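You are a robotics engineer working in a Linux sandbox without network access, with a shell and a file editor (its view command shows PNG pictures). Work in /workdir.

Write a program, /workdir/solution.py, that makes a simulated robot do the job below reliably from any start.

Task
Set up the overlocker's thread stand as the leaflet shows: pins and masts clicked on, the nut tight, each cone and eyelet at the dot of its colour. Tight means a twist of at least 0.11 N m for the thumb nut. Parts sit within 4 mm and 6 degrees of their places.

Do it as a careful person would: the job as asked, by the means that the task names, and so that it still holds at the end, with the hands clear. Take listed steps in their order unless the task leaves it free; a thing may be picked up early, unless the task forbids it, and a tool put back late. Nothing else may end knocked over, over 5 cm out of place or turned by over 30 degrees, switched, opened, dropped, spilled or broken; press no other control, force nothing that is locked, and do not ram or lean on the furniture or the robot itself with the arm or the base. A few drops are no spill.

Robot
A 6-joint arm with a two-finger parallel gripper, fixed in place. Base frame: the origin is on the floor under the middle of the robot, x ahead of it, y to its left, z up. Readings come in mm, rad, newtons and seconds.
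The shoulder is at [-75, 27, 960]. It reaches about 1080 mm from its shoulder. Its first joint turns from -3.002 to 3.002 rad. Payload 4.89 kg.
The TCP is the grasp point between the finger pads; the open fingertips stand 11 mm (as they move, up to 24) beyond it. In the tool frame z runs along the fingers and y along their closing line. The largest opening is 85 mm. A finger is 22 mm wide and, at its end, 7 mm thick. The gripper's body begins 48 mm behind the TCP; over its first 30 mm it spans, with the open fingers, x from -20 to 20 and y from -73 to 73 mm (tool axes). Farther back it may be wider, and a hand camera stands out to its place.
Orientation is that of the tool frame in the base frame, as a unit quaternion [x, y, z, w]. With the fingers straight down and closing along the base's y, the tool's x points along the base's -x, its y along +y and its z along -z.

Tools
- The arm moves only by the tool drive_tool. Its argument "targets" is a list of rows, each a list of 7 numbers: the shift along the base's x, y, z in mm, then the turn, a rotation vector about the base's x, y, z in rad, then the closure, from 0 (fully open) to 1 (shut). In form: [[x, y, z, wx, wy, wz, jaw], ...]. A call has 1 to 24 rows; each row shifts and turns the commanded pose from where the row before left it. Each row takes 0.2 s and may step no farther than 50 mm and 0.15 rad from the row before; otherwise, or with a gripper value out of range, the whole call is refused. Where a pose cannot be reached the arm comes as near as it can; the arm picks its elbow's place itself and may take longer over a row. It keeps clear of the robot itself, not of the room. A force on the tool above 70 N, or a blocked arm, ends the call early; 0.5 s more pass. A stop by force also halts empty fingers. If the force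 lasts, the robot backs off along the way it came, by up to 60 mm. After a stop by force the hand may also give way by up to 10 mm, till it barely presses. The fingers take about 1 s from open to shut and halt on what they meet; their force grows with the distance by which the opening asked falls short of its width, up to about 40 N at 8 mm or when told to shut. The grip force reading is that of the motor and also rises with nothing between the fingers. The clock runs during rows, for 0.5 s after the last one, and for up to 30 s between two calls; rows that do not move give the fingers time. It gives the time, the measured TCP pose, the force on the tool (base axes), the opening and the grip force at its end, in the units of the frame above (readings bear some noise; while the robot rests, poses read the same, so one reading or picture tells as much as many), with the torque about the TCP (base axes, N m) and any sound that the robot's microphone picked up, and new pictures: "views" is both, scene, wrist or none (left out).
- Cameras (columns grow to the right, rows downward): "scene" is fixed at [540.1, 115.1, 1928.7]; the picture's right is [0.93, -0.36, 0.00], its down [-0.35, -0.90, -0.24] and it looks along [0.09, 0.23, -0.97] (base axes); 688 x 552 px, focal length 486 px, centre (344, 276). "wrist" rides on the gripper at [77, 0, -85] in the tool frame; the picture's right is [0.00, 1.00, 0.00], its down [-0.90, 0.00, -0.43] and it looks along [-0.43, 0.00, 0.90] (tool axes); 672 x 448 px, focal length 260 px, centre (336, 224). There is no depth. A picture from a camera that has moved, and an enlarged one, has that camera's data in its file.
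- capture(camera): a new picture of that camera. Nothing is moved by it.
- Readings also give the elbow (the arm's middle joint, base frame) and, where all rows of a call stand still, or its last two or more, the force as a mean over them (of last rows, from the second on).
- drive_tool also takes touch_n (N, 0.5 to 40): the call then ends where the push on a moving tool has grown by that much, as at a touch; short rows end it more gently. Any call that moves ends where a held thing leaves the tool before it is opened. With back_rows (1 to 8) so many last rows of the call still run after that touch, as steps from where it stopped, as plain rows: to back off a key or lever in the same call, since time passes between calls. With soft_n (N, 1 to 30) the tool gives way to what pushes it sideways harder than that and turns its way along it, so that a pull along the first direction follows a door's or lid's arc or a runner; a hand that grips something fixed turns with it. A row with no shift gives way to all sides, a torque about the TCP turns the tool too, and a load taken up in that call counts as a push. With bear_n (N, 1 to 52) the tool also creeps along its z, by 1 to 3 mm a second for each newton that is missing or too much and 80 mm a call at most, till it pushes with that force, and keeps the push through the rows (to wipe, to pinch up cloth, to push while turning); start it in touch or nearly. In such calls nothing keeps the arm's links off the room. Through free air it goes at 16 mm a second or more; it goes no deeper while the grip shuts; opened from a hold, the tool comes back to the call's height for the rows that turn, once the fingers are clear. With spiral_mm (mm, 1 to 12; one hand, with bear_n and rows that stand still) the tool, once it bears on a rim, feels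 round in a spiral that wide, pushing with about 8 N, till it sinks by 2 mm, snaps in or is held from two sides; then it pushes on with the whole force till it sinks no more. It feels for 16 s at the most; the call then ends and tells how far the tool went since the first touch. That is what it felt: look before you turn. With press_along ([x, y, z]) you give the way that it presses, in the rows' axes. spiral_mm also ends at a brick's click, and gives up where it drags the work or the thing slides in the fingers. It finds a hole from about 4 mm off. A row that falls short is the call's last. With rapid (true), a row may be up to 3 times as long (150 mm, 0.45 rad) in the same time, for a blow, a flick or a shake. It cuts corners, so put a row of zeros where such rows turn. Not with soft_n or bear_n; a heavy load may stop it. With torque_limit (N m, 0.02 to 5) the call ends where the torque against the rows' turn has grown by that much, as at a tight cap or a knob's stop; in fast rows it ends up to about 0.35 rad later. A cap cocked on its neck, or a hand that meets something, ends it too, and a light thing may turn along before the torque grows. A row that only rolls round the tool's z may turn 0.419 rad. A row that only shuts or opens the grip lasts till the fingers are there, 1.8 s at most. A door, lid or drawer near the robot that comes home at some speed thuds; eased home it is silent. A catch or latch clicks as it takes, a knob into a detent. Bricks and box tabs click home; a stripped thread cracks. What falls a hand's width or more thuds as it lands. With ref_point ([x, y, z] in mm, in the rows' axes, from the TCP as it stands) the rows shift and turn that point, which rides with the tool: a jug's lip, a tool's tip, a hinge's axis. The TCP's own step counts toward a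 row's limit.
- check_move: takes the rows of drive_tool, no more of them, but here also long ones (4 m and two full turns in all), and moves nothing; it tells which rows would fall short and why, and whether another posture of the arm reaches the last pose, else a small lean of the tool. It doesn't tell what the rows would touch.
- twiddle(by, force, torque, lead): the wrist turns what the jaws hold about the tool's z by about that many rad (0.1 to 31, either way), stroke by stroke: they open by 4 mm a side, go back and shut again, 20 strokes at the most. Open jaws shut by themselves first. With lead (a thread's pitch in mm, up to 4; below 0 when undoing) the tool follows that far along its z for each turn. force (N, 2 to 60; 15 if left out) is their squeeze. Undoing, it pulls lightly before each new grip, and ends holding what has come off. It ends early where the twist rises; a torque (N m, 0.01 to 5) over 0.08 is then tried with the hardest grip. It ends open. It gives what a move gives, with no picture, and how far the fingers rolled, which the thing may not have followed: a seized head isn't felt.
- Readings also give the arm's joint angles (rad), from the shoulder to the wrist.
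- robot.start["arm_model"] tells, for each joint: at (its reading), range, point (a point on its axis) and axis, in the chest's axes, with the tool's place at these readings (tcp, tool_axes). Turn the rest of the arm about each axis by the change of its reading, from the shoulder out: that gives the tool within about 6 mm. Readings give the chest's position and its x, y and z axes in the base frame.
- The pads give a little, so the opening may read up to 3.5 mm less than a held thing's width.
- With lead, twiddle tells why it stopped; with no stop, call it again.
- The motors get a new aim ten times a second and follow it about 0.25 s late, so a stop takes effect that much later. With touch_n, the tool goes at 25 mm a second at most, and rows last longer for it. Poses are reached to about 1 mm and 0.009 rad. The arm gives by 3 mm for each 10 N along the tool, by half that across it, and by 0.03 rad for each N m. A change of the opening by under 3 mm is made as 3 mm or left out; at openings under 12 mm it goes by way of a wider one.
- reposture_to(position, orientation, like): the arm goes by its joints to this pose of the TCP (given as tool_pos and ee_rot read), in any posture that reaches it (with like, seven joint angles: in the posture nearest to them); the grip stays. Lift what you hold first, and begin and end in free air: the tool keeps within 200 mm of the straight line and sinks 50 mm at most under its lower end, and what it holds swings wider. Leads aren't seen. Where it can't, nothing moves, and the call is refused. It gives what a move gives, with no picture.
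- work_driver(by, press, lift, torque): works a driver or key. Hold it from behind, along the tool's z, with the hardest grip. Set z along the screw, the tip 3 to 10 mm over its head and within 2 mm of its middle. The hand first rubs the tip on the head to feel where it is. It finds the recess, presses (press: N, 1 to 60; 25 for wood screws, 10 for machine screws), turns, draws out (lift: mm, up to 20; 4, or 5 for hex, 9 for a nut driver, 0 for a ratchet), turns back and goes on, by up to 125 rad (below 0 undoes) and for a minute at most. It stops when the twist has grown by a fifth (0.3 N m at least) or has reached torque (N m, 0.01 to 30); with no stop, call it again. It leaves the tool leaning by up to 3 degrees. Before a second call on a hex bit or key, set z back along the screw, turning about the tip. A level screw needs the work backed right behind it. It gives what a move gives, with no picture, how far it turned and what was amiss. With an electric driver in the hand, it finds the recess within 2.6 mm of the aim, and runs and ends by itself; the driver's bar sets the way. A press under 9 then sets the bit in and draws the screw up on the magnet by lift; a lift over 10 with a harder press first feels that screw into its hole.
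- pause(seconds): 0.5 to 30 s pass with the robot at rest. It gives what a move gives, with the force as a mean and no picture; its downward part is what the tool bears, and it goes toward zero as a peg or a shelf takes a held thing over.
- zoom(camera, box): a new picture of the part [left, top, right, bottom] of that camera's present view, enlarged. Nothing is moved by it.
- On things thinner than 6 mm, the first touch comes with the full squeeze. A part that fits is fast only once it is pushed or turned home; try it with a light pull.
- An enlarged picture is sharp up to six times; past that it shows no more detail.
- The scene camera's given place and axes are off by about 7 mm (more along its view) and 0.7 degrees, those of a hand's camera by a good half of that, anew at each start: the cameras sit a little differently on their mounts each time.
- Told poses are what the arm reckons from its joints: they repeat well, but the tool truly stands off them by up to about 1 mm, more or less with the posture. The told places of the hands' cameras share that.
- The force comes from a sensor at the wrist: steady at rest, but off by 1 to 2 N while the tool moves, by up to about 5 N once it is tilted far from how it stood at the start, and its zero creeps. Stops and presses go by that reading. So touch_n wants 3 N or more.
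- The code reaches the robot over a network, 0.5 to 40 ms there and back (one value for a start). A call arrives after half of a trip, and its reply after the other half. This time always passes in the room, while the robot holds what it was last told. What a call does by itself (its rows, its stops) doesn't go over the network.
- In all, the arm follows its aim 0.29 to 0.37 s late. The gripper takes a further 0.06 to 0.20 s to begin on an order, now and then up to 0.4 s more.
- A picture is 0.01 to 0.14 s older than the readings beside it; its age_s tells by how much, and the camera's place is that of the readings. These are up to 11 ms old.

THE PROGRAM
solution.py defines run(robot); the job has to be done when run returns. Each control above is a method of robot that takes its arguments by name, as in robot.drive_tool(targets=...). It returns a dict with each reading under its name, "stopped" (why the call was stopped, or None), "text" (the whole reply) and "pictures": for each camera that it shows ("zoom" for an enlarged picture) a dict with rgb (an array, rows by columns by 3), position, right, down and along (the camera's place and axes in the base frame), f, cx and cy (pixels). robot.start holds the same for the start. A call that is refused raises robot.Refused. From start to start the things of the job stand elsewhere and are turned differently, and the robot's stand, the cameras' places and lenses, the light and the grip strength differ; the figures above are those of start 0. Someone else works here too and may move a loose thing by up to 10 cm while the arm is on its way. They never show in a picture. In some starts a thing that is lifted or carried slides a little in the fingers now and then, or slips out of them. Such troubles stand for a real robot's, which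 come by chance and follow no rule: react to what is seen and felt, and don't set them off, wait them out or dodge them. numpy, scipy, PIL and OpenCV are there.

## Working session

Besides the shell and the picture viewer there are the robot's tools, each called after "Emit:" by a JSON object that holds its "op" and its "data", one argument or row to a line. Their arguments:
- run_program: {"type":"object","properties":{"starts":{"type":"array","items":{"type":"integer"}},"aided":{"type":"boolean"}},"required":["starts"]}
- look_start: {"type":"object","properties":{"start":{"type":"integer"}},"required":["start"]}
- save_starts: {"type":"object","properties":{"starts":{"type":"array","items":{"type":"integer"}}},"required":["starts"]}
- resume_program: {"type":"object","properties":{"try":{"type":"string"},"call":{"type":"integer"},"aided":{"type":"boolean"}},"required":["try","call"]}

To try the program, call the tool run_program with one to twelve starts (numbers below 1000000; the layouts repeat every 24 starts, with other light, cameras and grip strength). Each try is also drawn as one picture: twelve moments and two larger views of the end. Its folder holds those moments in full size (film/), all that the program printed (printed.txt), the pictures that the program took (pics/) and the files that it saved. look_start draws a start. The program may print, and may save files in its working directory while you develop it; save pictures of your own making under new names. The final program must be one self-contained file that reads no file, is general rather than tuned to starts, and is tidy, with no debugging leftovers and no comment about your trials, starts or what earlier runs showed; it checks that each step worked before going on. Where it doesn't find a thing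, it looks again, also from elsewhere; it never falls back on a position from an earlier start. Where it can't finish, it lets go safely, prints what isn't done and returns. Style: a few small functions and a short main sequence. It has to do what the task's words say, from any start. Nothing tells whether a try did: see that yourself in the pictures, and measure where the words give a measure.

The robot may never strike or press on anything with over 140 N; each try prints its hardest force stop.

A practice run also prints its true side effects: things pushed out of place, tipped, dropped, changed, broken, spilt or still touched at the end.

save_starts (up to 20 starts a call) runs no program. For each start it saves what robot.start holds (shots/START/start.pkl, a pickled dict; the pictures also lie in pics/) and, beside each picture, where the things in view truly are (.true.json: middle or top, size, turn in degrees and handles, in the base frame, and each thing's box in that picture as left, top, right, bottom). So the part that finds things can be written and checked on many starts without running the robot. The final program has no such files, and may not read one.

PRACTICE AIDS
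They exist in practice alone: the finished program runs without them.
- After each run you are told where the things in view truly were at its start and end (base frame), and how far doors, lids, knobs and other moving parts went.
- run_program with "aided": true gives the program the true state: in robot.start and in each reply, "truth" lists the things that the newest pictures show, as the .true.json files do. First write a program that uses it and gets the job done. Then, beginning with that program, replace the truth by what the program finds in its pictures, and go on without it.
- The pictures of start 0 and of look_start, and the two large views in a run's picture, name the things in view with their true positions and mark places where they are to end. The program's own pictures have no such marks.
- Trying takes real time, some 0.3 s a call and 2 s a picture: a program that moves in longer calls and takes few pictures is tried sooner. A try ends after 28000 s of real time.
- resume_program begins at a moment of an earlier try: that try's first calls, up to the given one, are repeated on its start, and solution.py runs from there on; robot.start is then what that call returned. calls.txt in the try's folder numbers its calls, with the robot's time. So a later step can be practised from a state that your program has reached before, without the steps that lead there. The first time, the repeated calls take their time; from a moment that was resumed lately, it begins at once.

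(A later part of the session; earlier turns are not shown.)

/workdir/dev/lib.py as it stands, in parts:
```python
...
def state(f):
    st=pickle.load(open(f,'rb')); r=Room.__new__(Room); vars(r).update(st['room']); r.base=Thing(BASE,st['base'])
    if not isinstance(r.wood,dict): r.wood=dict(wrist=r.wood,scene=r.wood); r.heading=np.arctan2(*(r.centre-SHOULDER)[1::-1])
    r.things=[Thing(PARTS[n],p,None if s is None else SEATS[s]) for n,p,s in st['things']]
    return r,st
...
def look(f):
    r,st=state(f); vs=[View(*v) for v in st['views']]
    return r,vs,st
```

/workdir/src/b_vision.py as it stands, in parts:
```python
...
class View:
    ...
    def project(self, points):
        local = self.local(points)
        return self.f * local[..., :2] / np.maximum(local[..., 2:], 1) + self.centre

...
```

Emit:
{"op": "run_program", "data": {
  "starts": [83,177,178,97,73,80],
  "aided": true
}}

```text
start 83: the program ran to its end; ended at 58 s after 26 calls; force stops 0; side effects: none; picture: runs/032_start83/film.png
truly, at the start (base frame, mm): thread stand base middle [659.0, 328.0, 756.0], turned -42.0 degrees; cone holder middle [644.0, 130.0, 756.0], turned 63.0 degrees; thread cone middle [501.0, 741.0, 795.0], turned -52.0 degrees; cone holder middle [770.0, -53.0, 756.0], turned -71.0 degrees; thread cone middle [451.0, 536.0, 795.0], turned 25.0 degrees; cone holder middle [1042.0, 174.0, 756.0], turned 109.0 degrees; thread cone middle [591.0, 656.0, 795.0], turned 105.0 degrees; cone holder middle [746.0, 433.0, 756.0], turned -37.0 degrees; thread cone middle [412.0, 625.0, 795.0], turned 134.0 degrees; thread guide bar middle [850.0, -3.0, 746.0], turned 136.0 degrees; long mast middle [902.0, 186.0, 752.0], turned -39.0 degrees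; mast extension middle [889.0, 111.0, 796.0], turned -9.0 degrees; spool pin middle [333.0, 520.0, 748.0], turned -107.0 degrees; spool pin middle [250.0, 494.0, 749.0], turned 168.0 degrees; spool pin middle [375.0, 397.0, 749.0], turned -15.0 degrees; spool pin middle [495.0, 251.0, 749.0], turned -64.0 degrees
truly, at the end (base frame, mm): thread stand base middle [659.0, 328.0, 756.0], turned -42.0 degrees; cone holder middle [644.0, 130.0, 756.0], turned 63.0 degrees; thread cone middle [501.0, 741.0, 795.0], turned -52.0 degrees; cone holder middle [770.0, -53.0, 756.0], turned -71.0 degrees; thread cone middle [451.0, 536.0, 795.0], turned 25.0 degrees; cone holder middle [1042.0, 174.0, 756.0], turned 109.0 degrees; thread cone middle [591.0, 656.0, 795.0], turned 105.0 degrees; cone holder middle [746.0, 433.0, 756.0], turned -37.0 degrees; thread cone middle [412.0, 625.0, 795.0], turned 134.0 degrees; thread guide bar middle [850.0, -3.0, 746.0], turned 136.0 degrees; long mast middle [902.0, 186.0, 752.0], turned -39.0 degrees; mast extension middle [889.0, 111.0, 796.0], turned -9.0 degrees; spool pin middle [333.0, 520.0, 748.0], turned -107.0 degrees; spool pin middle [250.0, 494.0, 749.0], turned 168.0 degrees; spool pin middle [375.0, 397.0, 749.0], turned -15.0 degrees; spool pin middle [495.0, 251.0, 749.0], turned -64.0 degrees
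@call 0 clock 0.0 real 0 cpu 0
   base in [0.79 0.78 0.72 0.56]
   base in [0.81]
   camera [-0.9   3.12  7.01] [ 0.21 -0.46 -0.22] base [659.65 327.42 740.25] [0.27 0.19 0.16 0.12 0.11 0.1  0.08 0.06]
   look round [855.47 209.01 740.  ] call 26
   found red cone 0.79 [591.67 657.7  795.  ] 0 | true thread cone [-0.67 -1.7  -0.  ] yaw 105.0 tilt 0 z [740.0, 850.0]
   found green cone 0.79 [451.09 536.02 795.  ] 0 | true thread cone [-0.09 -0.02 -0.  ] yaw 25.0 tilt 0 z [740.0, 850.0]
   found blue cone 0.79 [411.32 626.16 795.  ] 0 | true thread cone [ 0.68 -1.16 -0.  ] yaw 134.0 tilt 0 z [740.0, 850.0]
   found cone holder 0.90 [747.99 434.08 756.1 ] 0 | true cone holder [-1.99 -1.08 -0.1 ] yaw -37.0 tilt 0 z [740.0, 772.0]
   found guide bar 0.69 [845.16  -8.59 746.25] 0 | true thread guide bar [ 4.84  5.59 -0.25] yaw 136.0 tilt 0 z [740.0, 752.0]
   found cone holder 0.91 [1044.24  175.41  756.1 ] 0 | true cone holder [-2.24 -1.41 -0.1 ] yaw 109.0 tilt 0 z [740.0, 772.0]
   found cone holder 0.88 [646.61 130.84 756.1 ] 0 | true cone holder [-2.61 -0.84 -0.1 ] yaw 63.0 tilt 0 z [740.0, 772.0]
   found cone holder 0.89 [771.36 -53.18 756.1 ] 0 | true cone holder [-1.36  0.18 -0.1 ] yaw -71.0 tilt 0 z [740.0, 772.0]
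   found long mast 0.79 [905.67 186.16 752.32] 96 | true long mast [-3.67 -0.16 -0.32] yaw -39.0 tilt 96 z [730.0, 774.0]
   found mast extension 0.78 [890.86 111.57 796.25] 0 | true mast extension [-1.86 -0.57 -0.25] yaw -9.0 tilt 0 z [740.0, 852.0]
   found thumb nut 0.88 [1092.06   43.87  748.05] 0 | true cone holder [-50.06 130.13   7.95] yaw 109.0 tilt 0 z [740.0, 772.0]
   found spool pin 0.81 [495.34 250.35 748.87] 98 | true spool pin [-0.34  0.65  0.13] yaw -64.0 tilt 99 z [732.0, 766.0]
   found spool pin 0.72 [374.08 396.71 748.87] 98 | true spool pin [0.92 0.29 0.13] yaw -15.0 tilt 99 z [732.0, 766.0]
   found spool pin 0.71 [332.21 519.43 748.87] 98 | true spool pin [ 0.79  0.57 -0.87] yaw -107.0 tilt 98 z [729.0, 768.0]
   found spool pin 0.68 [249.08 493.22 748.87] 98 | true spool pin [0.92 0.78 0.13] yaw 168.0 tilt 99 z [729.0, 768.0]
@call 26 clock 58.4 real 149 cpu 46
end calls 26 real 149 cpu 46 mem 403

start 177: the program ran to its end; ended at 55 s after 27 calls; force stops 0; side effects: none; picture: runs/032_start177/film.png
truly, at the start (base frame, mm): thread stand base middle [681.0, 585.0, 756.0], turned -131.0 degrees; cone holder middle [764.0, 271.0, 756.0], turned -118.0 degrees; thread cone middle [506.0, 809.0, 795.0], turned 83.0 degrees; cone holder middle [795.0, -17.0, 756.0], turned -147.0 degrees; thread cone middle [392.0, 590.0, 795.0], turned 35.0 degrees; cone holder middle [1023.0, 91.0, 756.0], turned 103.0 degrees; thread cone middle [540.0, 678.0, 795.0], turned -49.0 degrees; cone holder middle [652.0, 334.0, 756.0], turned -143.0 degrees; thread cone middle [352.0, 768.0, 795.0], turned -167.0 degrees; thread guide bar middle [817.0, 387.0, 746.0], turned 143.0 degrees; long mast middle [846.0, 189.0, 752.0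], turned -180.0 degrees; mast extension middle [948.0, 153.0, 796.0], turned -57.0 degrees; spool pin middle [274.0, 583.0, 748.0], turned -124.0 degrees; spool pin middle [351.0, 502.0, 748.0], turned 110.0 degrees; spool pin middle [404.0, 438.0, 749.0], turned -149.0 degrees; spool pin middle [554.0, 313.0, 749.0], turned 60.0 degrees
truly, at the end (base frame, mm): thread stand base middle [681.0, 585.0, 756.0], turned -131.0 degrees; cone holder middle [764.0, 271.0, 756.0], turned -118.0 degrees; thread cone middle [506.0, 809.0, 795.0], turned 83.0 degrees; cone holder middle [795.0, -17.0, 756.0], turned -147.0 degrees; thread cone middle [392.0, 590.0, 795.0], turned 35.0 degrees; cone holder middle [1023.0, 91.0, 756.0], turned 103.0 degrees; thread cone middle [540.0, 678.0, 795.0], turned -49.0 degrees; cone holder middle [652.0, 334.0, 756.0], turned -143.0 degrees; thread cone middle [352.0, 768.0, 795.0], turned -167.0 degrees; thread guide bar middle [817.0, 387.0, 746.0], turned 143.0 degrees; long mast middle [846.0, 189.0, 752.0], turned -180.0 degrees; mast extension middle [948.0, 153.0, 796.0], turned -57.0 degrees; spool pin middle [274.0, 583.0, 748.0], turned -124.0 degrees; spool pin middle [351.0, 502.0, 748.0], turned 110.0 degrees; spool pin middle [404.0, 438.0, 749.0], turned -149.0 degrees; spool pin middle [554.0, 313.0, 749.0], turned 60.0 degrees
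@call 0 clock 0.0 real 0 cpu 0
   base in [0.7  0.64 0.59]
   base in [0.8]
   camera [-1.63 -2.69  0.78] [0.03 0.79 0.59] base [680.85 584.5  740.19] [0.35 0.25 0.18 0.17 0.15 0.12 0.1  0.08]
   look round [681.83 452.96 740.  ] call 27
   found blue cone 0.85 [353.62 768.92 794.94] 0 | true thread cone [-1.62 -0.92  0.06] yaw -167.0 tilt 0 z [740.0, 850.0]
   found green cone 0.83 [392.27 589.47 794.94] 0 | true thread cone [-0.27  0.53  0.06] yaw 35.0 tilt 0 z [740.0, 850.0]
   found red cone 0.82 [541.26 678.01 794.94] 0 | true thread cone [-1.26 -0.01  0.06] yaw -49.0 tilt 0 z [740.0, 850.0]
   found yellow cone 0.82 [507.58 807.74 794.94] 0 | true thread cone [-1.58  1.26  0.06] yaw 83.0 tilt 0 z [740.0, 850.0]
   found cone holder 0.88 [653.26 332.95 756.04] 0 | true cone holder [-1.26  1.05 -0.04] yaw -143.0 tilt 0 z [740.0, 772.0]
   found guide bar 0.60 [813.18 379.52 746.19] 0 | true thread guide bar [ 3.82  7.48 -0.19] yaw 143.0 tilt 0 z [740.0, 752.0]
   found cone holder 0.89 [764.57 269.61 756.04] 0 | true cone holder [-0.57  1.39 -0.04] yaw -118.0 tilt 0 z [740.0, 772.0]
   found cone holder 0.87 [1022.01   89.76  756.04] 0 | true cone holder [ 0.99  1.24 -0.04] yaw 103.0 tilt 0 z [740.0, 772.0]
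   found cone holder 0.88 [794.05 -18.19 756.04] 0 | true cone holder [ 0.95  1.19 -0.04] yaw -147.0 tilt 0 z [740.0, 772.0]
   found long mast 0.79 [845.7  188.16 752.26] 96 | true long mast [ 0.3   0.84 -0.26] yaw -180.0 tilt 96 z [730.0, 774.0]
   found thumb nut 0.88 [806.56  69.14 747.99] 0 | true cone holder [-11.56 -86.14   8.01] yaw -147.0 tilt 0 z [740.0, 772.0]
   found mast extension 0.74 [948.3  151.16 796.19] 0 | true mast extension [-0.3   1.84 -0.19] yaw -57.0 tilt 0 z [740.0, 852.0]
   found spool pin 0.85 [403.64 436.01 748.81] 98 | true spool pin [0.36 1.99 0.19] yaw -149.0 tilt 99 z [732.0, 766.0]
   found spool pin 0.83 [350.29 501.27 748.81] 98 | true spool pin [ 0.71  0.73 -0.81] yaw 110.0 tilt 98 z [729.0, 768.0]
   found spool pin 0.76 [275.01 581.61 748.81] 98 | true spool pin [-1.01  1.39 -0.81] yaw -124.0 tilt 98 z [729.0, 768.0]
   found spool pin 0.84 [553.51 312.84 748.81] 98 | true spool pin [0.49 0.16 0.19] yaw 60.0 tilt 99 z [732.0, 766.0]
@call 27 clock 55.1 real 122 cpu 35
end calls 27 real 122 cpu 35 mem 421

start 178: the program ran to its end; ended at 57 s after 26 calls; force stops 0; side effects: none; picture: runs/032_start178/film.png
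truly, at the start (base frame, mm): thread stand base middle [492.0, 541.0, 756.0], turned 34.0 degrees; cone holder middle [849.0, 57.0, 756.0], turned -28.0 degrees; thread cone middle [307.0, 811.0, 795.0], turned 34.0 degrees; cone holder middle [763.0, 139.0, 756.0], turned 38.0 degrees; thread cone middle [319.0, 643.0, 795.0], turned 40.0 degrees; cone holder middle [533.0, 307.0, 756.0], turned -42.0 degrees; thread cone middle [485.0, 770.0, 795.0], turned -103.0 degrees; cone holder middle [920.0, 292.0, 756.0], turned 50.0 degrees; thread cone middle [164.0, 710.0, 795.0], turned -39.0 degrees; thread guide bar middle [659.0, 268.0, 746.0], turned 41.0 degrees; long mast middle [835.0, 234.0, 752.0], turned 108.0 degrees; mast extension middle [728.0, 233.0, 796.0], turned -30.0 degrees; spool pin middle [99.0, 652.0, 748.0], turned -149.0 degrees; spool pin middle [163.0, 555.0, 748.0], turned -110.0 degrees; spool pin middle [241.0, 563.0, 749.0], turned 51.0 degrees; spool pin middle [293.0, 444.0, 748.0], turned -120.0 degrees
truly, at the end (base frame, mm): thread stand base middle [492.0, 541.0, 756.0], turned 34.0 degrees; cone holder middle [849.0, 57.0, 756.0], turned -28.0 degrees; thread cone middle [307.0, 811.0, 795.0], turned 34.0 degrees; cone holder middle [763.0, 139.0, 756.0], turned 38.0 degrees; thread cone middle [319.0, 643.0, 795.0], turned 40.0 degrees; cone holder middle [533.0, 307.0, 756.0], turned -42.0 degrees; thread cone middle [485.0, 770.0, 795.0], turned -103.0 degrees; cone holder middle [920.0, 292.0, 756.0], turned 50.0 degrees; thread cone middle [164.0, 710.0, 795.0], turned -39.0 degrees; thread guide bar middle [659.0, 268.0, 746.0], turned 41.0 degrees; long mast middle [835.0, 234.0, 752.0], turned 108.0 degrees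; mast extension middle [728.0, 233.0, 796.0], turned -30.0 degrees; spool pin middle [99.0, 652.0, 748.0], turned -149.0 degrees; spool pin middle [163.0, 555.0, 748.0], turned -110.0 degrees; spool pin middle [241.0, 563.0, 749.0], turned 51.0 degrees; spool pin middle [293.0, 444.0, 748.0], turned -120.0 degrees
@call 0 clock 0.0 real 0 cpu 0
   base in [0.75 0.71 0.65 0.64]
   base in [0.69]
   camera [-0.89  2.47 -0.45] [ 0.4   0.75 -0.16] base [492.14 541.81 740.53] [0.42 0.3  0.24 0.2  0.17 0.11 0.06 0.02]
   look round [500.97 413.34 740.  ] call 26
   found blue cone 0.84 [161.67 711.41 795.28] 0 | true thread cone [ 2.33 -1.41 -0.28] yaw -39.0 tilt 0 z [740.0, 850.0]
   found green cone 0.84 [318.74 644.38 795.28] 0 | true thread cone [ 0.26 -1.38 -0.28] yaw 40.0 tilt 0 z [740.0, 850.0]
   found yellow cone 0.81 [305.29 814.86 795.28] 0 | true thread cone [ 1.71 -3.86 -0.28] yaw 34.0 tilt 0 z [740.0, 850.0]
   found red cone 0.79 [483.62 773.01 795.28] 0 | true thread cone [ 1.38 -3.01 -0.28] yaw -103.0 tilt 0 z [740.0, 850.0]
   found cone holder 0.87 [534.49 307.06 756.38] 0 | true cone holder [-1.49 -0.06 -0.38] yaw -42.0 tilt 0 z [740.0, 772.0]
   found guide bar 0.72 [653.29 273.03 746.53] 0 | true thread guide bar [ 5.71 -5.03 -0.53] yaw 41.0 tilt 0 z [740.0, 752.0]
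   found cone holder 0.89 [918.16 292.72 756.38] 0 | true cone holder [ 1.84 -0.72 -0.38] yaw 50.0 tilt 0 z [740.0, 772.0]
   found cone holder 0.89 [764.39 140.25 756.38] 0 | true cone holder [-1.39 -1.25 -0.38] yaw 38.0 tilt 0 z [740.0, 772.0]
   found cone holder 0.88 [851.6   60.26 756.38] 0 | true cone holder [-2.6  -3.26 -0.38] yaw -28.0 tilt 0 z [740.0, 772.0]
   found mast extension 0.82 [727.95 233.57 796.53] 0 | true mast extension [ 0.05 -0.57 -0.53] yaw -30.0 tilt 0 z [740.0, 852.0]
   found long mast 0.77 [836.23 237.26 752.6 ] 96 | true long mast [-1.23 -3.26 -0.6 ] yaw 108.0 tilt 96 z [730.0, 774.0]
   found thumb nut 0.88 [630.55 123.69 748.33] 0 | true cone holder [132.45  15.31   7.67] yaw 38.0 tilt 0 z [740.0, 772.0]
   found spool pin 0.83 [293.46 443.92 749.14] 98 | true spool pin [-0.46  0.08 -1.14] yaw -120.0 tilt 98 z [729.0, 768.0]
   found spool pin 0.82 [241.05 563.57 749.14] 98 | true spool pin [-0.05 -0.57 -0.14] yaw 51.0 tilt 99 z [732.0, 766.0]
   found spool pin 0.73 [162.84 555.31 749.14] 98 | true spool pin [ 0.16 -0.31 -1.14] yaw -110.0 tilt 98 z [729.0, 768.0]
   found spool pin 0.64 [ 98.68 652.2  749.14] 98 | true spool pin [ 0.32 -0.2  -1.14] yaw -149.0 tilt 98 z [729.0, 768.0]
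@call 26 clock 56.8 real 142 cpu 43
end calls 26 real 142 cpu 43 mem 420

start 97: the program ran to its end; ended at 71 s after 33 calls; force stops 0; side effects: none; picture: runs/032_start97/film.png
truly, at the start (base frame, mm): thread stand base middle [729.0, 507.0, 756.0], turned 116.0 degrees; cone holder middle [543.0, 339.0, 756.0], turned 114.0 degrees; thread cone middle [448.0, 826.0, 795.0], turned -32.0 degrees; cone holder middle [856.0, 100.0, 756.0], turned -51.0 degrees; thread cone middle [483.0, 628.0, 795.0], turned -58.0 degrees; cone holder middle [885.0, 298.0, 756.0], turned -2.0 degrees; thread cone middle [541.0, 732.0, 795.0], turned -12.0 degrees; cone holder middle [992.0, 258.0, 756.0], turned -32.0 degrees; thread cone middle [381.0, 740.0, 795.0], turned 153.0 degrees; thread guide bar middle [637.0, 354.0, 746.0], turned 133.0 degrees; long mast middle [1098.0, 233.0, 752.0], turned -48.0 degrees; mast extension middle [1018.0, 151.0, 796.0], turned -45.0 degrees; spool pin middle [258.0, 705.0, 748.0], turned 126.0 degrees; spool pin middle [333.0, 524.0, 748.0], turned 177.0 degrees; spool pin middle [394.0, 576.0, 748.0], turned -92.0 degrees; spool pin middle [453.0, 521.0, 748.0], turned 169.0 degrees
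truly, at the end (base frame, mm): thread stand base middle [729.0, 507.0, 756.0], turned 116.0 degrees; cone holder middle [543.0, 339.0, 756.0], turned 114.0 degrees; thread cone middle [448.0, 826.0, 795.0], turned -32.0 degrees; cone holder middle [856.0, 100.0, 756.0], turned -51.0 degrees; thread cone middle [483.0, 628.0, 795.0], turned -58.0 degrees; cone holder middle [885.0, 298.0, 756.0], turned -2.0 degrees; thread cone middle [541.0, 732.0, 795.0], turned -12.0 degrees; cone holder middle [992.0, 258.0, 756.0], turned -32.0 degrees; thread cone middle [381.0, 740.0, 795.0], turned 153.0 degrees; thread guide bar middle [637.0, 354.0, 746.0], turned 133.0 degrees; long mast middle [1098.0, 233.0, 752.0], turned -48.0 degrees; mast extension middle [1018.0, 151.0, 796.0], turned -45.0 degrees; spool pin middle [258.0, 705.0, 748.0], turned 126.0 degrees; spool pin middle [333.0, 524.0, 748.0], turned 177.0 degrees; spool pin middle [394.0, 576.0, 748.0], turned -92.0 degrees; spool pin middle [453.0, 521.0, 748.0], turned 169.0 degrees
@call 0 clock 0.0 real 0 cpu 0
   base in [0.79 0.69 0.62 0.58]
   base in [0.67 0.41 0.41]
   camera [0.41 1.65 0.77] [-0.23  0.05  0.15] base [730.01 507.   741.04] [0.2  0.14 0.11 0.08 0.07 0.05 0.04 0.03]
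   base in [0.78]
   look round [699.17 379.73 740.  ] call 33
   found blue cone 0.87 [383.52 738.52 795.79] 0 | true thread cone [-2.52  1.48 -0.79] yaw 153.0 tilt 0 z [740.0, 850.0]
   found green cone 0.87 [484.49 626.12 795.79] 0 | true thread cone [-1.49  1.88 -0.79] yaw -58.0 tilt 0 z [740.0, 850.0]
   found red cone 0.86 [542.74 731.35 795.79] 0 | true thread cone [-1.74  0.65 -0.79] yaw -12.0 tilt 0 z [740.0, 850.0]
   found yellow cone 0.81 [450.36 823.8  795.79] 0 | true thread cone [-2.36  2.2  -0.79] yaw -32.0 tilt 0 z [740.0, 850.0]
   found guide bar 0.74 [632.11 348.77 747.04] 0 | true thread guide bar [ 4.89  5.23 -1.04] yaw 133.0 tilt 0 z [740.0, 752.0]
   found cone holder 0.90 [853.58 103.21 756.89] 0 | true cone holder [ 2.42 -3.21 -0.89] yaw -51.0 tilt 0 z [740.0, 772.0]
   found cone holder 0.89 [883.12 299.68 756.89] 0 | true cone holder [ 1.88 -1.68 -0.89] yaw -2.0 tilt 0 z [740.0, 772.0]
   found cone holder 0.89 [989.4  258.31 756.89] 0 | true cone holder [ 2.6  -0.31 -0.89] yaw -32.0 tilt 0 z [740.0, 772.0]
   found cone holder 0.89 [541.98 339.56 756.89] 0 | true cone holder [ 1.02 -0.56 -0.89] yaw 114.0 tilt 0 z [740.0, 772.0]
   found long mast 0.78 [1096.98  234.4   753.11] 96 | true long mast [ 1.02 -1.4  -1.11] yaw -48.0 tilt 96 z [730.0, 774.0]
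   found thumb nut 0.89 [909.34  16.37 748.84] 0 | true cone holder [-53.34  83.63   7.16] yaw -51.0 tilt 0 z [740.0, 772.0]
   found mast extension 0.77 [1014.86  152.75  797.04] 0 | true mast extension [ 3.14 -1.75 -1.04] yaw -45.0 tilt 0 z [740.0, 852.0]
   found spool pin 0.86 [453.62 520.9  749.66] 98 | true spool pin [-0.62  0.1  -1.66] yaw 169.0 tilt 98 z [729.0, 768.0]
   found spool pin 0.83 [395.14 575.4  749.66] 98 | true spool pin [-1.14  0.6  -1.66] yaw -92.0 tilt 98 z [729.0, 768.0]
   found spool pin 0.83 [334.39 523.05 749.66] 98 | true spool pin [-1.39  0.95 -1.66] yaw 177.0 tilt 98 z [729.0, 768.0]
   found spool pin 0.79 [260.62 702.77 749.66] 98 | true spool pin [-2.62  2.23 -1.66] yaw 126.0 tilt 98 z [729.0, 768.0]
@call 33 clock 70.6 real 168 cpu 50
end calls 33 real 168 cpu 50 mem 478

start 73: the program ran to its end; ended at 63 s after 33 calls; force stops 0; side effects: none; picture: runs/032_start73/film.png
truly, at the start (base frame, mm): thread stand base middle [729.0, 507.0, 756.0], turned 116.0 degrees; cone holder middle [543.0, 339.0, 756.0], turned 114.0 degrees; thread cone middle [448.0, 826.0, 795.0], turned -32.0 degrees; cone holder middle [856.0, 100.0, 756.0], turned -51.0 degrees; thread cone middle [483.0, 628.0, 795.0], turned -58.0 degrees; cone holder middle [885.0, 298.0, 756.0], turned -2.0 degrees; thread cone middle [541.0, 732.0, 795.0], turned -12.0 degrees; cone holder middle [992.0, 258.0, 756.0], turned -32.0 degrees; thread cone middle [381.0, 740.0, 795.0], turned 153.0 degrees; thread guide bar middle [637.0, 354.0, 746.0], turned 133.0 degrees; long mast middle [1098.0, 233.0, 752.0], turned -48.0 degrees; mast extension middle [1018.0, 151.0, 796.0], turned -45.0 degrees; spool pin middle [258.0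, 705.0, 748.0], turned 126.0 degrees; spool pin middle [333.0, 524.0, 748.0], turned 177.0 degrees; spool pin middle [394.0, 576.0, 748.0], turned -92.0 degrees; spool pin middle [453.0, 521.0, 748.0], turned 169.0 degrees
truly, at the end (base frame, mm): thread stand base middle [729.0, 507.0, 756.0], turned 116.0 degrees; cone holder middle [543.0, 339.0, 756.0], turned 114.0 degrees; thread cone middle [448.0, 826.0, 795.0], turned -32.0 degrees; cone holder middle [856.0, 100.0, 756.0], turned -51.0 degrees; thread cone middle [483.0, 628.0, 795.0], turned -58.0 degrees; cone holder middle [885.0, 298.0, 756.0], turned -2.0 degrees; thread cone middle [541.0, 732.0, 795.0], turned -12.0 degrees; cone holder middle [992.0, 258.0, 756.0], turned -32.0 degrees; thread cone middle [381.0, 740.0, 795.0], turned 153.0 degrees; thread guide bar middle [637.0, 354.0, 746.0], turned 133.0 degrees; long mast middle [1098.0, 233.0, 752.0], turned -48.0 degrees; mast extension middle [1018.0, 151.0, 796.0], turned -45.0 degrees; spool pin middle [258.0, 705.0, 748.0], turned 126.0 degrees; spool pin middle [333.0, 524.0, 748.0], turned 177.0 degrees; spool pin middle [394.0, 576.0, 748.0], turned -92.0 degrees; spool pin middle [453.0, 521.0, 748.0], turned 169.0 degrees
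@call 0 clock 0.0 real 0 cpu 0
   base in [0.79 0.69 0.61]
   camera [-0.43  0.95  1.19] [ 0.15  0.07 -0.33] base [730.51 508.17 741.82] [0.23 0.18 0.14 0.13 0.12 0.11 0.1  0.07]
   base in [0.81]
   look round [688.43 387.25 740.  ] call 33
   found green cone 0.88 [480.17 629.86 796.57] 0 | true thread cone [ 2.83 -1.86 -1.57] yaw -58.0 tilt 0 z [740.0, 850.0]
   found blue cone 0.87 [375.74 742.87 796.57] 0 | true thread cone [ 5.26 -2.87 -1.57] yaw 153.0 tilt 0 z [740.0, 850.0]
   found red cone 0.85 [537.39 737.15 796.57] 0 | true thread cone [ 3.61 -5.15 -1.57] yaw -12.0 tilt 0 z [740.0, 850.0]
   found yellow cone 0.83 [442.96 830.16 796.57] 0 | true thread cone [ 5.04 -4.16 -1.57] yaw -32.0 tilt 0 z [740.0, 850.0]
   found guide bar 0.74 [633.03 347.71 747.82] 0 | true thread guide bar [ 3.97  6.29 -1.82] yaw 133.0 tilt 0 z [740.0, 752.0]
   found cone holder 0.90 [861.96  97.59 757.67] 0 | true cone holder [-5.96  2.41 -1.67] yaw -51.0 tilt 0 z [740.0, 772.0]
   found cone holder 0.89 [888.37 297.19 757.67] 0 | true cone holder [-3.37  0.81 -1.67] yaw -2.0 tilt 0 z [740.0, 772.0]
   found cone holder 0.89 [997.7  255.9  757.67] 0 | true cone holder [-5.7   2.1  -1.67] yaw -32.0 tilt 0 z [740.0, 772.0]
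   found cone holder 0.87 [543.49 335.94 757.67] 0 | true cone holder [-0.49  3.06 -1.67] yaw 114.0 tilt 0 z [740.0, 772.0]
   found mast extension 0.81 [1022.55  149.59  797.82] 0 | true mast extension [-4.55  1.41 -1.82] yaw -45.0 tilt 0 z [740.0, 852.0]
   found long mast 0.79 [1106.61  233.25  753.89] 96 | true long mast [-8.61 -0.25 -1.89] yaw -48.0 tilt 96 z [730.0, 774.0]
   found thumb nut 0.90 [919.49   9.78 749.62] 0 | true cone holder [-63.49  90.22   6.38] yaw -51.0 tilt 0 z [740.0, 772.0]
   found spool pin 0.86 [450.23 519.64 750.44] 98 | true spool pin [ 2.77  1.36 -2.44] yaw 169.0 tilt 98 z [729.0, 768.0]
   found spool pin 0.82 [329.33 521.78 750.44] 98 | true spool pin [ 3.67  2.22 -2.44] yaw 177.0 tilt 98 z [729.0, 768.0]
   found spool pin 0.80 [390.14 575.78 750.44] 98 | true spool pin [ 3.86  0.22 -2.44] yaw -92.0 tilt 98 z [729.0, 768.0]
   found spool pin 0.72 [251.04 706.3  750.44] 98 | true spool pin [ 6.96 -1.3  -2.44] yaw 126.0 tilt 98 z [729.0, 768.0]
@call 33 clock 62.6 real 160 cpu 44
end calls 33 real 160 cpu 44 mem 474

start 80: the program ran to its end; ended at 70 s after 34 calls; force stops 0; side effects: none; picture: runs/032_start80/film.png
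truly, at the start (base frame, mm): thread stand base middle [558.0, -409.0, 756.0], turned -137.0 degrees; cone holder middle [307.0, -540.0, 756.0], turned 85.0 degrees; thread cone middle [946.0, -180.0, 795.0], turned -84.0 degrees; cone holder middle [340.0, -818.0, 756.0], turned -12.0 degrees; thread cone middle [685.0, -188.0, 795.0], turned -139.0 degrees; cone holder middle [435.0, -298.0, 756.0], turned 113.0 degrees; thread cone middle [864.0, -265.0, 795.0], turned -115.0 degrees; cone holder middle [461.0, -694.0, 756.0], turned -131.0 degrees; thread cone middle [824.0, -107.0, 795.0], turned 176.0 degrees; thread guide bar middle [253.0, -402.0, 746.0], turned 40.0 degrees; long mast middle [272.0, -682.0, 752.0], turned -141.0 degrees; mast extension middle [379.0, -619.0, 796.0], turned -136.0 degrees; spool pin middle [748.0, 28.0, 748.0], turned 79.0 degrees; spool pin middle [715.0, -90.0, 748.0], turned 178.0 degrees; spool pin middle [650.0, -34.0, 748.0], turned 134.0 degrees; spool pin middle [475.0, -207.0, 749.0], turned -82.0 degrees
truly, at the end (base frame, mm): thread stand base middle [558.0, -409.0, 756.0], turned -137.0 degrees; cone holder middle [307.0, -540.0, 756.0], turned 85.0 degrees; thread cone middle [946.0, -180.0, 795.0], turned -84.0 degrees; cone holder middle [340.0, -818.0, 756.0], turned -12.0 degrees; thread cone middle [685.0, -188.0, 795.0], turned -139.0 degrees; cone holder middle [435.0, -298.0, 756.0], turned 113.0 degrees; thread cone middle [864.0, -265.0, 795.0], turned -115.0 degrees; cone holder middle [461.0, -694.0, 756.0], turned -131.0 degrees; thread cone middle [824.0, -107.0, 795.0], turned 176.0 degrees; thread guide bar middle [253.0, -402.0, 746.0], turned 40.0 degrees; long mast middle [272.0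, -682.0, 752.0], turned -141.0 degrees; mast extension middle [379.0, -619.0, 796.0], turned -136.0 degrees; spool pin middle [748.0, 28.0, 748.0], turned 79.0 degrees; spool pin middle [715.0, -90.0, 748.0], turned 178.0 degrees; spool pin middle [650.0, -34.0, 748.0], turned 134.0 degrees; spool pin middle [475.0, -207.0, 749.0], turned -82.0 degrees
@call 0 clock 0.0 real 0 cpu 0
   base in [0.77 0.73 0.7  0.68]
   camera [-0.33 -1.3  -0.5 ] [ 0.21 -0.47  0.  ] base [ 557.46 -409.18  740.12] [0.58 0.14 0.13 0.11 0.09 0.08 0.07 0.04]
   base in [0.8]
   look round [ 485.1  -321.58  740.  ] call 34
   found blue cone 0.89 [ 827.06 -108.58  794.87] 0 | true thread cone [-3.06  1.58  0.13] yaw 176.0 tilt 0 z [740.0, 850.0]
   found green cone 0.85 [ 687.06 -189.55  794.87] 0 | true thread cone [-2.06  1.55  0.13] yaw -139.0 tilt 0 z [740.0, 850.0]
   found red cone 0.85 [ 864.66 -267.58  794.87] 0 | true thread cone [-0.66  2.58  0.13] yaw -115.0 tilt 0 z [740.0, 850.0]
   found yellow cone 0.83 [ 947.07 -182.27  794.87] 0 | true thread cone [-1.07  2.27  0.13] yaw -84.0 tilt 0 z [740.0, 850.0]
   found guide bar 0.70 [ 248.04 -396.17  746.12] 0 | true thread guide bar [ 4.96 -5.83 -0.12] yaw 40.0 tilt 0 z [740.0, 752.0]
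   found cone holder 0.89 [ 336.77 -815.97  755.97] 0 | true cone holder [ 3.23 -2.03  0.03] yaw -12.0 tilt 0 z [740.0, 772.0]
   found cone holder 0.89 [ 458.47 -691.29  755.97] 0 | true cone holder [ 2.53 -2.71  0.03] yaw -131.0 tilt 0 z [740.0, 772.0]
   found cone holder 0.88 [ 434.81 -297.9   755.97] 0 | true cone holder [ 0.19 -0.1   0.03] yaw 113.0 tilt 0 z [740.0, 772.0]
   found cone holder 0.87 [ 305.6  -538.45  755.97] 0 | true cone holder [ 1.4  -1.55  0.03] yaw 85.0 tilt 0 z [740.0, 772.0]
   found mast extension 0.85 [ 377.53 -618.    796.12] 0 | true mast extension [ 1.47 -1.   -0.12] yaw -136.0 tilt 0 z [740.0, 852.0]
   found long mast 0.79 [ 270.69 -681.77  752.19] 96 | true long mast [ 1.31 -0.23 -0.19] yaw -141.0 tilt 96 z [730.0, 774.0]
   found thumb nut 0.89 [ 229.26 -567.08  747.92] 0 | true cone holder [77.74 27.08  8.08] yaw 85.0 tilt 0 z [740.0, 772.0]
   found spool pin 0.84 [ 476.99 -206.18  748.73] 98 | true spool pin [-1.99 -0.82  0.27] yaw -82.0 tilt 99 z [732.0, 766.0]
   found spool pin 0.81 [717.83 -89.66 748.73] 98 | true spool pin [-2.83 -0.34 -0.73] yaw 178.0 tilt 98 z [729.0, 768.0]
   found spool pin 0.78 [652.76 -34.62 748.73] 98 | true spool pin [-2.76  0.62 -0.73] yaw 134.0 tilt 98 z [729.0, 768.0]
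   found spool pin 0.76 [751.06  27.21 748.73] 98 | true spool pin [-3.06  0.79 -0.73] yaw 79.0 tilt 98 z [729.0, 768.0]
@call 34 clock 69.5 real 170 cpu 50
end calls 34 real 170 cpu 50 mem 481
```

```bash
cd /workdir && cat dev/lib.py && cat /tmp/v4.py; ls runs/032_start83 runs/032_start83/pics | head -50
```

```text
import pickle,time,sys,glob,os,json
exec(''.join(open(f).read() for f in sorted(glob.glob('/workdir/src/*.py'))))
np.set_printoptions(precision=2, suppress=True, linewidth=220)
TRUTH=lambda t:''
CHECKPOINT=SETBACK=LOOKED=lambda *j:0
PARTS={p.name:p for p in [BASE,PIN,HOLDER,MAST,EXTENSION,BAR,NUT,*CONES.values()]}
SEATS=[s for st in LEAFLET for s in st]
def pic(f):
    j=json.load(open(f[:-4]+'.json')); j['rgb']=cv2.imread(f)[...,::-1].copy(); return j
def viewof(f): c='wrist' if 'wrist' in f else 'scene'; return View.of(dict(pictures={c:pic(f)}),c)
def hand(f,mount=np.eye(4),width=85):
    v=viewof(f); tool=v.pose@inv(CAMERA); v.pose=v.pose@mount
    return v.without(apply(tool,box_corners(hand_boxes(width)))),tool
def state(f):
    st=pickle.load(open(f,'rb')); r=Room.__new__(Room); vars(r).update(st['room']); r.base=Thing(BASE,st['base'])
    if not isinstance(r.wood,dict): r.wood=dict(wrist=r.wood,scene=r.wood); r.heading=np.arctan2(*(r.centre-SHOULDER)[1::-1])
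    r.things=[Thing(PARTS[n],p,None if s is None else SEATS[s]) for n,p,s in st['things']]
    return r,st
def draw(v,items,out,k=3,box=None):
    im=cv2.resize(np.uint8(np.clip(v.rgb,0,255))[...,::-1],None,fx=k,fy=k,interpolation=cv2.INTER_CUBIC)
    allp=[]
    for n,(part,pose) in enumerate(items):
        p=outline(v,part,pose)[0]
        px=(v.project(apply(pose,p))+.5)*k-.5; allp.append(px)
        for x,y in px: cv2.circle(im,(int(x*16),int(y*16)),12,[(255,0,255),(0,255,0),(0,0,255)][n%3],-1,cv2.LINE_AA,4)
    if box is True:
        p=np.concatenate(allp); lo=np.maximum(p.min(0)-20*k,0).astype(int); hi=(p.max(0)+20*k).astype(int); im=im[lo[1]:hi[1],lo[0]:hi[0]]
    elif box: im=im[box[1]*k:box[3]*k,box[0]*k:box[2]*k]
    cv2.imwrite(out,im)
import zlib
def fits(run):
    out=[]
    ps=[(f,json.load(open(f[:-4]+'.json'))) for f in sorted(glob.glob(f"runs/{run}/pics/*wrist.png"),key=lambda f:int(os.path.basename(f).split("_")[0]))]
    with open(f'runs/{run}/fits.pkl','rb') as f:
        while True:
            try: d=pickle.load(f)
            except EOFError: break
            out.append(d)
    calls=sorted({d['call'] for d in out})
    res=[]; k=0; last=None
    for d in out:
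        if d['call']!=last:
            k0=k
            while k<len(ps) and (norm(np.array(ps[k][1]['position'])-d['cam'][:3,3])>8 or norm(np.array(ps[k][1]['along'])-d['cam'][:3,2])>.02): k+=1
            if k==len(ps): k=k0; continue
            cur=k; k+=1; last=d['call']
        v=viewof(ps[cur][0]); d['tool']=v.pose@inv(CAMERA); v.pose=d['cam']; v.hidden=np.frombuffer(zlib.decompress(d['hidden']),np.uint8).reshape(448,672).copy()
        d['view']=v; d['file']=ps[cur][0]; d['part']=PARTS[d['part']]; res.append(d)
    return res
def look(f):
    r,st=state(f); vs=[View(*v) for v in st['views']]
    return r,vs,st
import sys
exec(open('/workdir/dev/lib.py').read())
run=sys.argv[1]
r,st=state(f'runs/{run}/state{sys.argv[2]}.pkl')
fs=sorted(glob.glob(f'runs/{run}/pics/*scene.png'),key=lambda f:int(os.path.basename(f).split('_')[0]))
z=int(os.path.basename(sorted(glob.glob(f'runs/{run}/pics/*zoom.png'))[0]).split('_')[0])
f=[f for f in fs if int(os.path.basename(f).split('_')[0])<=z][-1]
v=View.of(pic(f)); v.pose=r.scene_fix@v.pose
im=cv2.resize(v.rgb[...,::-1],None,fx=2,fy=2)
for p in v.project(r.clutter[r.clutter[:,2]<r.level+15]): cv2.circle(im,np.int32(p*2),3,(0,0,255),-1)
for p in v.project(r.spots): cv2.circle(im,np.int32(p*2),1,(0,160,0),-1)
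for t in r.known: cv2.circle(im,np.int32(v.project(t.middle)*2),4,(255,0,255),1)
cv2.imwrite('pics/m.png',im)
runs/032_start83:
calls.txt
film
film.png
fits.pkl
look26.pkl
pics
printed.txt
solution.py
state0.pkl
state26.pkl

runs/032_start83/pics:
000_scene.json
000_scene.png
000_wrist.json
000_wrist.png
004_wrist.json
004_wrist.png
006_wrist.json
006_wrist.png
008_wrist.json
008_wrist.png
012_wrist.json
012_wrist.png
014_wrist.json
014_wrist.png
017_wrist.json
017_wrist.png
020_wrist.json
020_wrist.png
023_wrist.json
023_wrist.png
025_wrist.json
025_wrist.png
027_wrist.json
027_wrist.png
030_wrist.json
030_wrist.png
032_wrist.json
032_wrist.png
```

```bash
cd /workdir && cat > dev/ov.py <<'E'
import sys
exec(open('/workdir/dev/lib.py').read())
d=f'runs/{sys.argv[1]}'
lf=sorted(glob.glob(d+'/look*.pkl'),key=lambda f:int(f.split('look')[-1][:-4]))[0]; c=lf.split('look')[-1][:-4]
_,vs,_=look(lf); r,st=state(f'{d}/state{c}.pkl')
ims=[]
for v in vs:
    im=np.uint8(v.rgb)[...,::-1].copy(); im[v.hidden>0]//=2
    for p in v.project(r.clutter[r.clutter[:,2]<r.level+15]): cv2.circle(im,np.int32(p),2,(0,0,255),-1)
    for p in v.project(r.spots): cv2.circle(im,np.int32(p),0,(0,160,0),-1)
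    for t in r.known: cv2.circle(im,np.int32(v.project(t.middle)),4,(255,0,255),1)
    ims.append(cv2.resize(im,(672,448),interpolation=cv2.INTER_AREA))
ims=ims[-6:] if len(sys.argv)<3 else ims[:1]*6
cv2.imwrite('pics/m.png',np.vstack([np.hstack(ims[:3]),np.hstack(ims[3:])]))
E
python3 dev/ov.py 032_start83
```

```text
(no output)
```

View /workdir/pics/m.png

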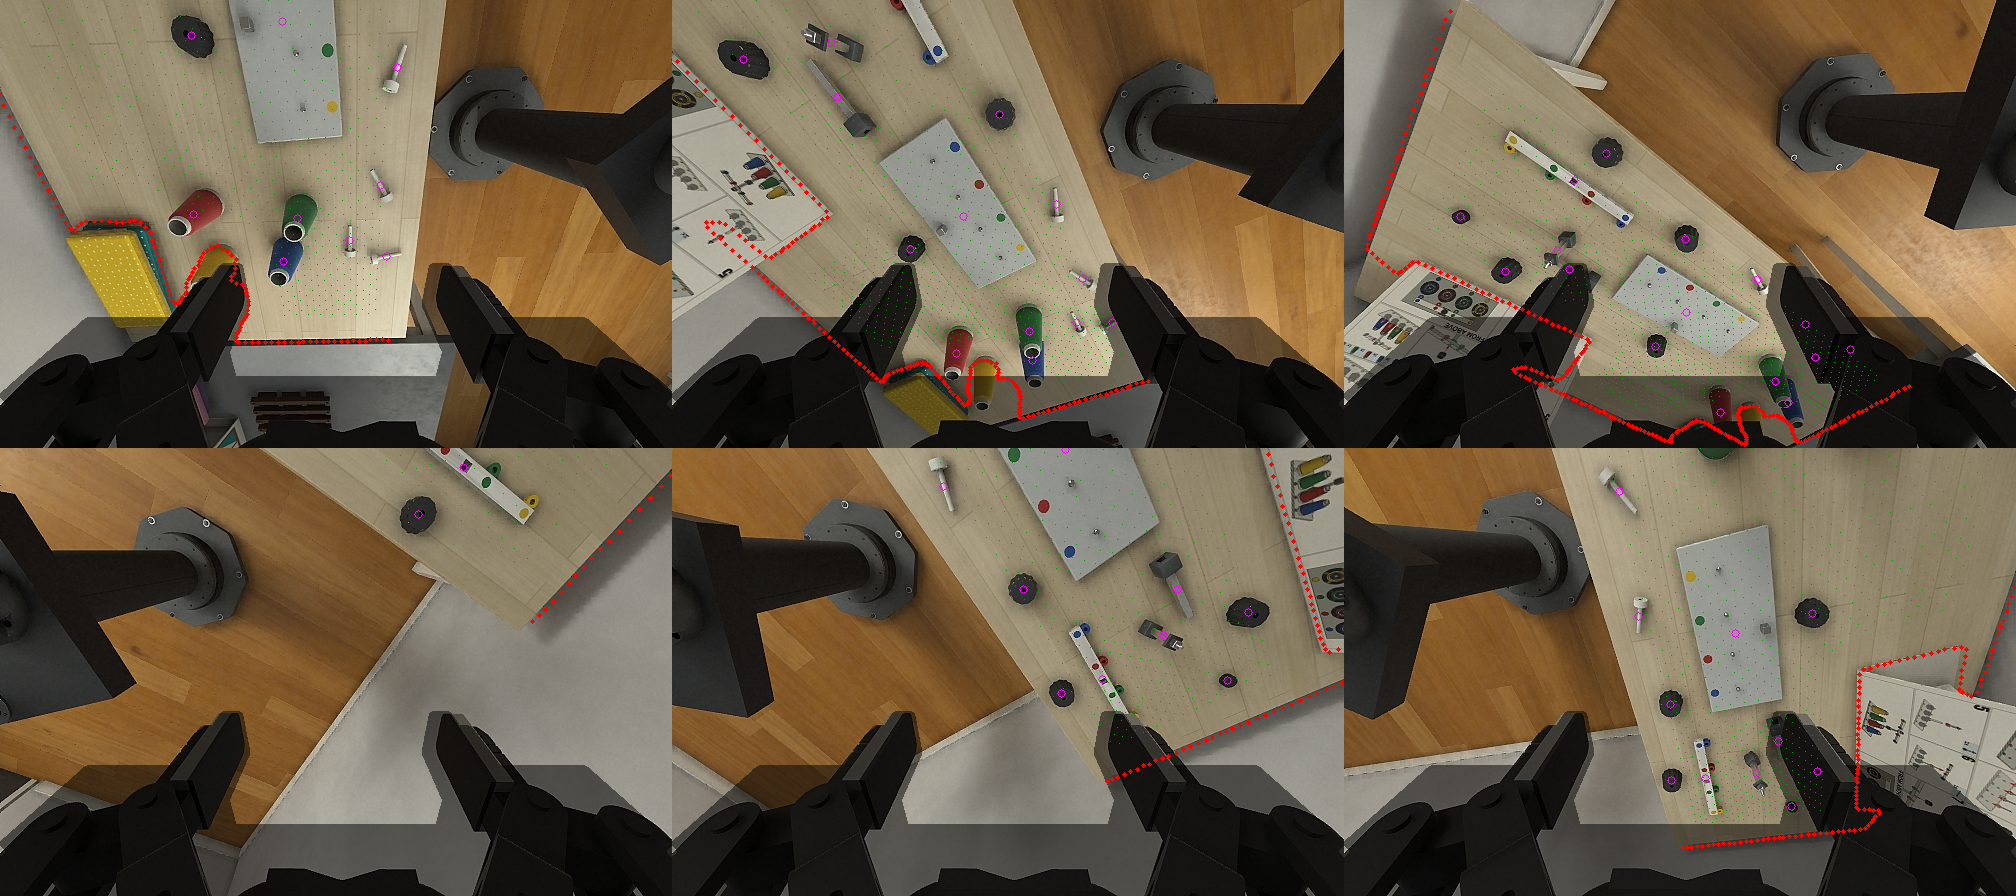

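```bash
cd /workdir && for s in 177 178 97 73 80; do python3 dev/ov.py 032_start$s; python3 - <<E
import cv2
im=cv2.imread('/workdir/pics/m.png'); cv2.imwrite('/tmp/o$s.png',cv2.resize(im,None,fx=.5,fy=.5,interpolation=cv2.INTER_AREA))
E
done; python3 - <<'E'
import cv2,numpy as np
a=[cv2.imread(f'/tmp/o{s}.png') for s in (177,178,97,73,80,80)]
cv2.imwrite('/workdir/pics/m.png',np.vstack([np.hstack(a[i:i+2]) for i in (0,2,4)]))
E
```

```text
(no output)
```

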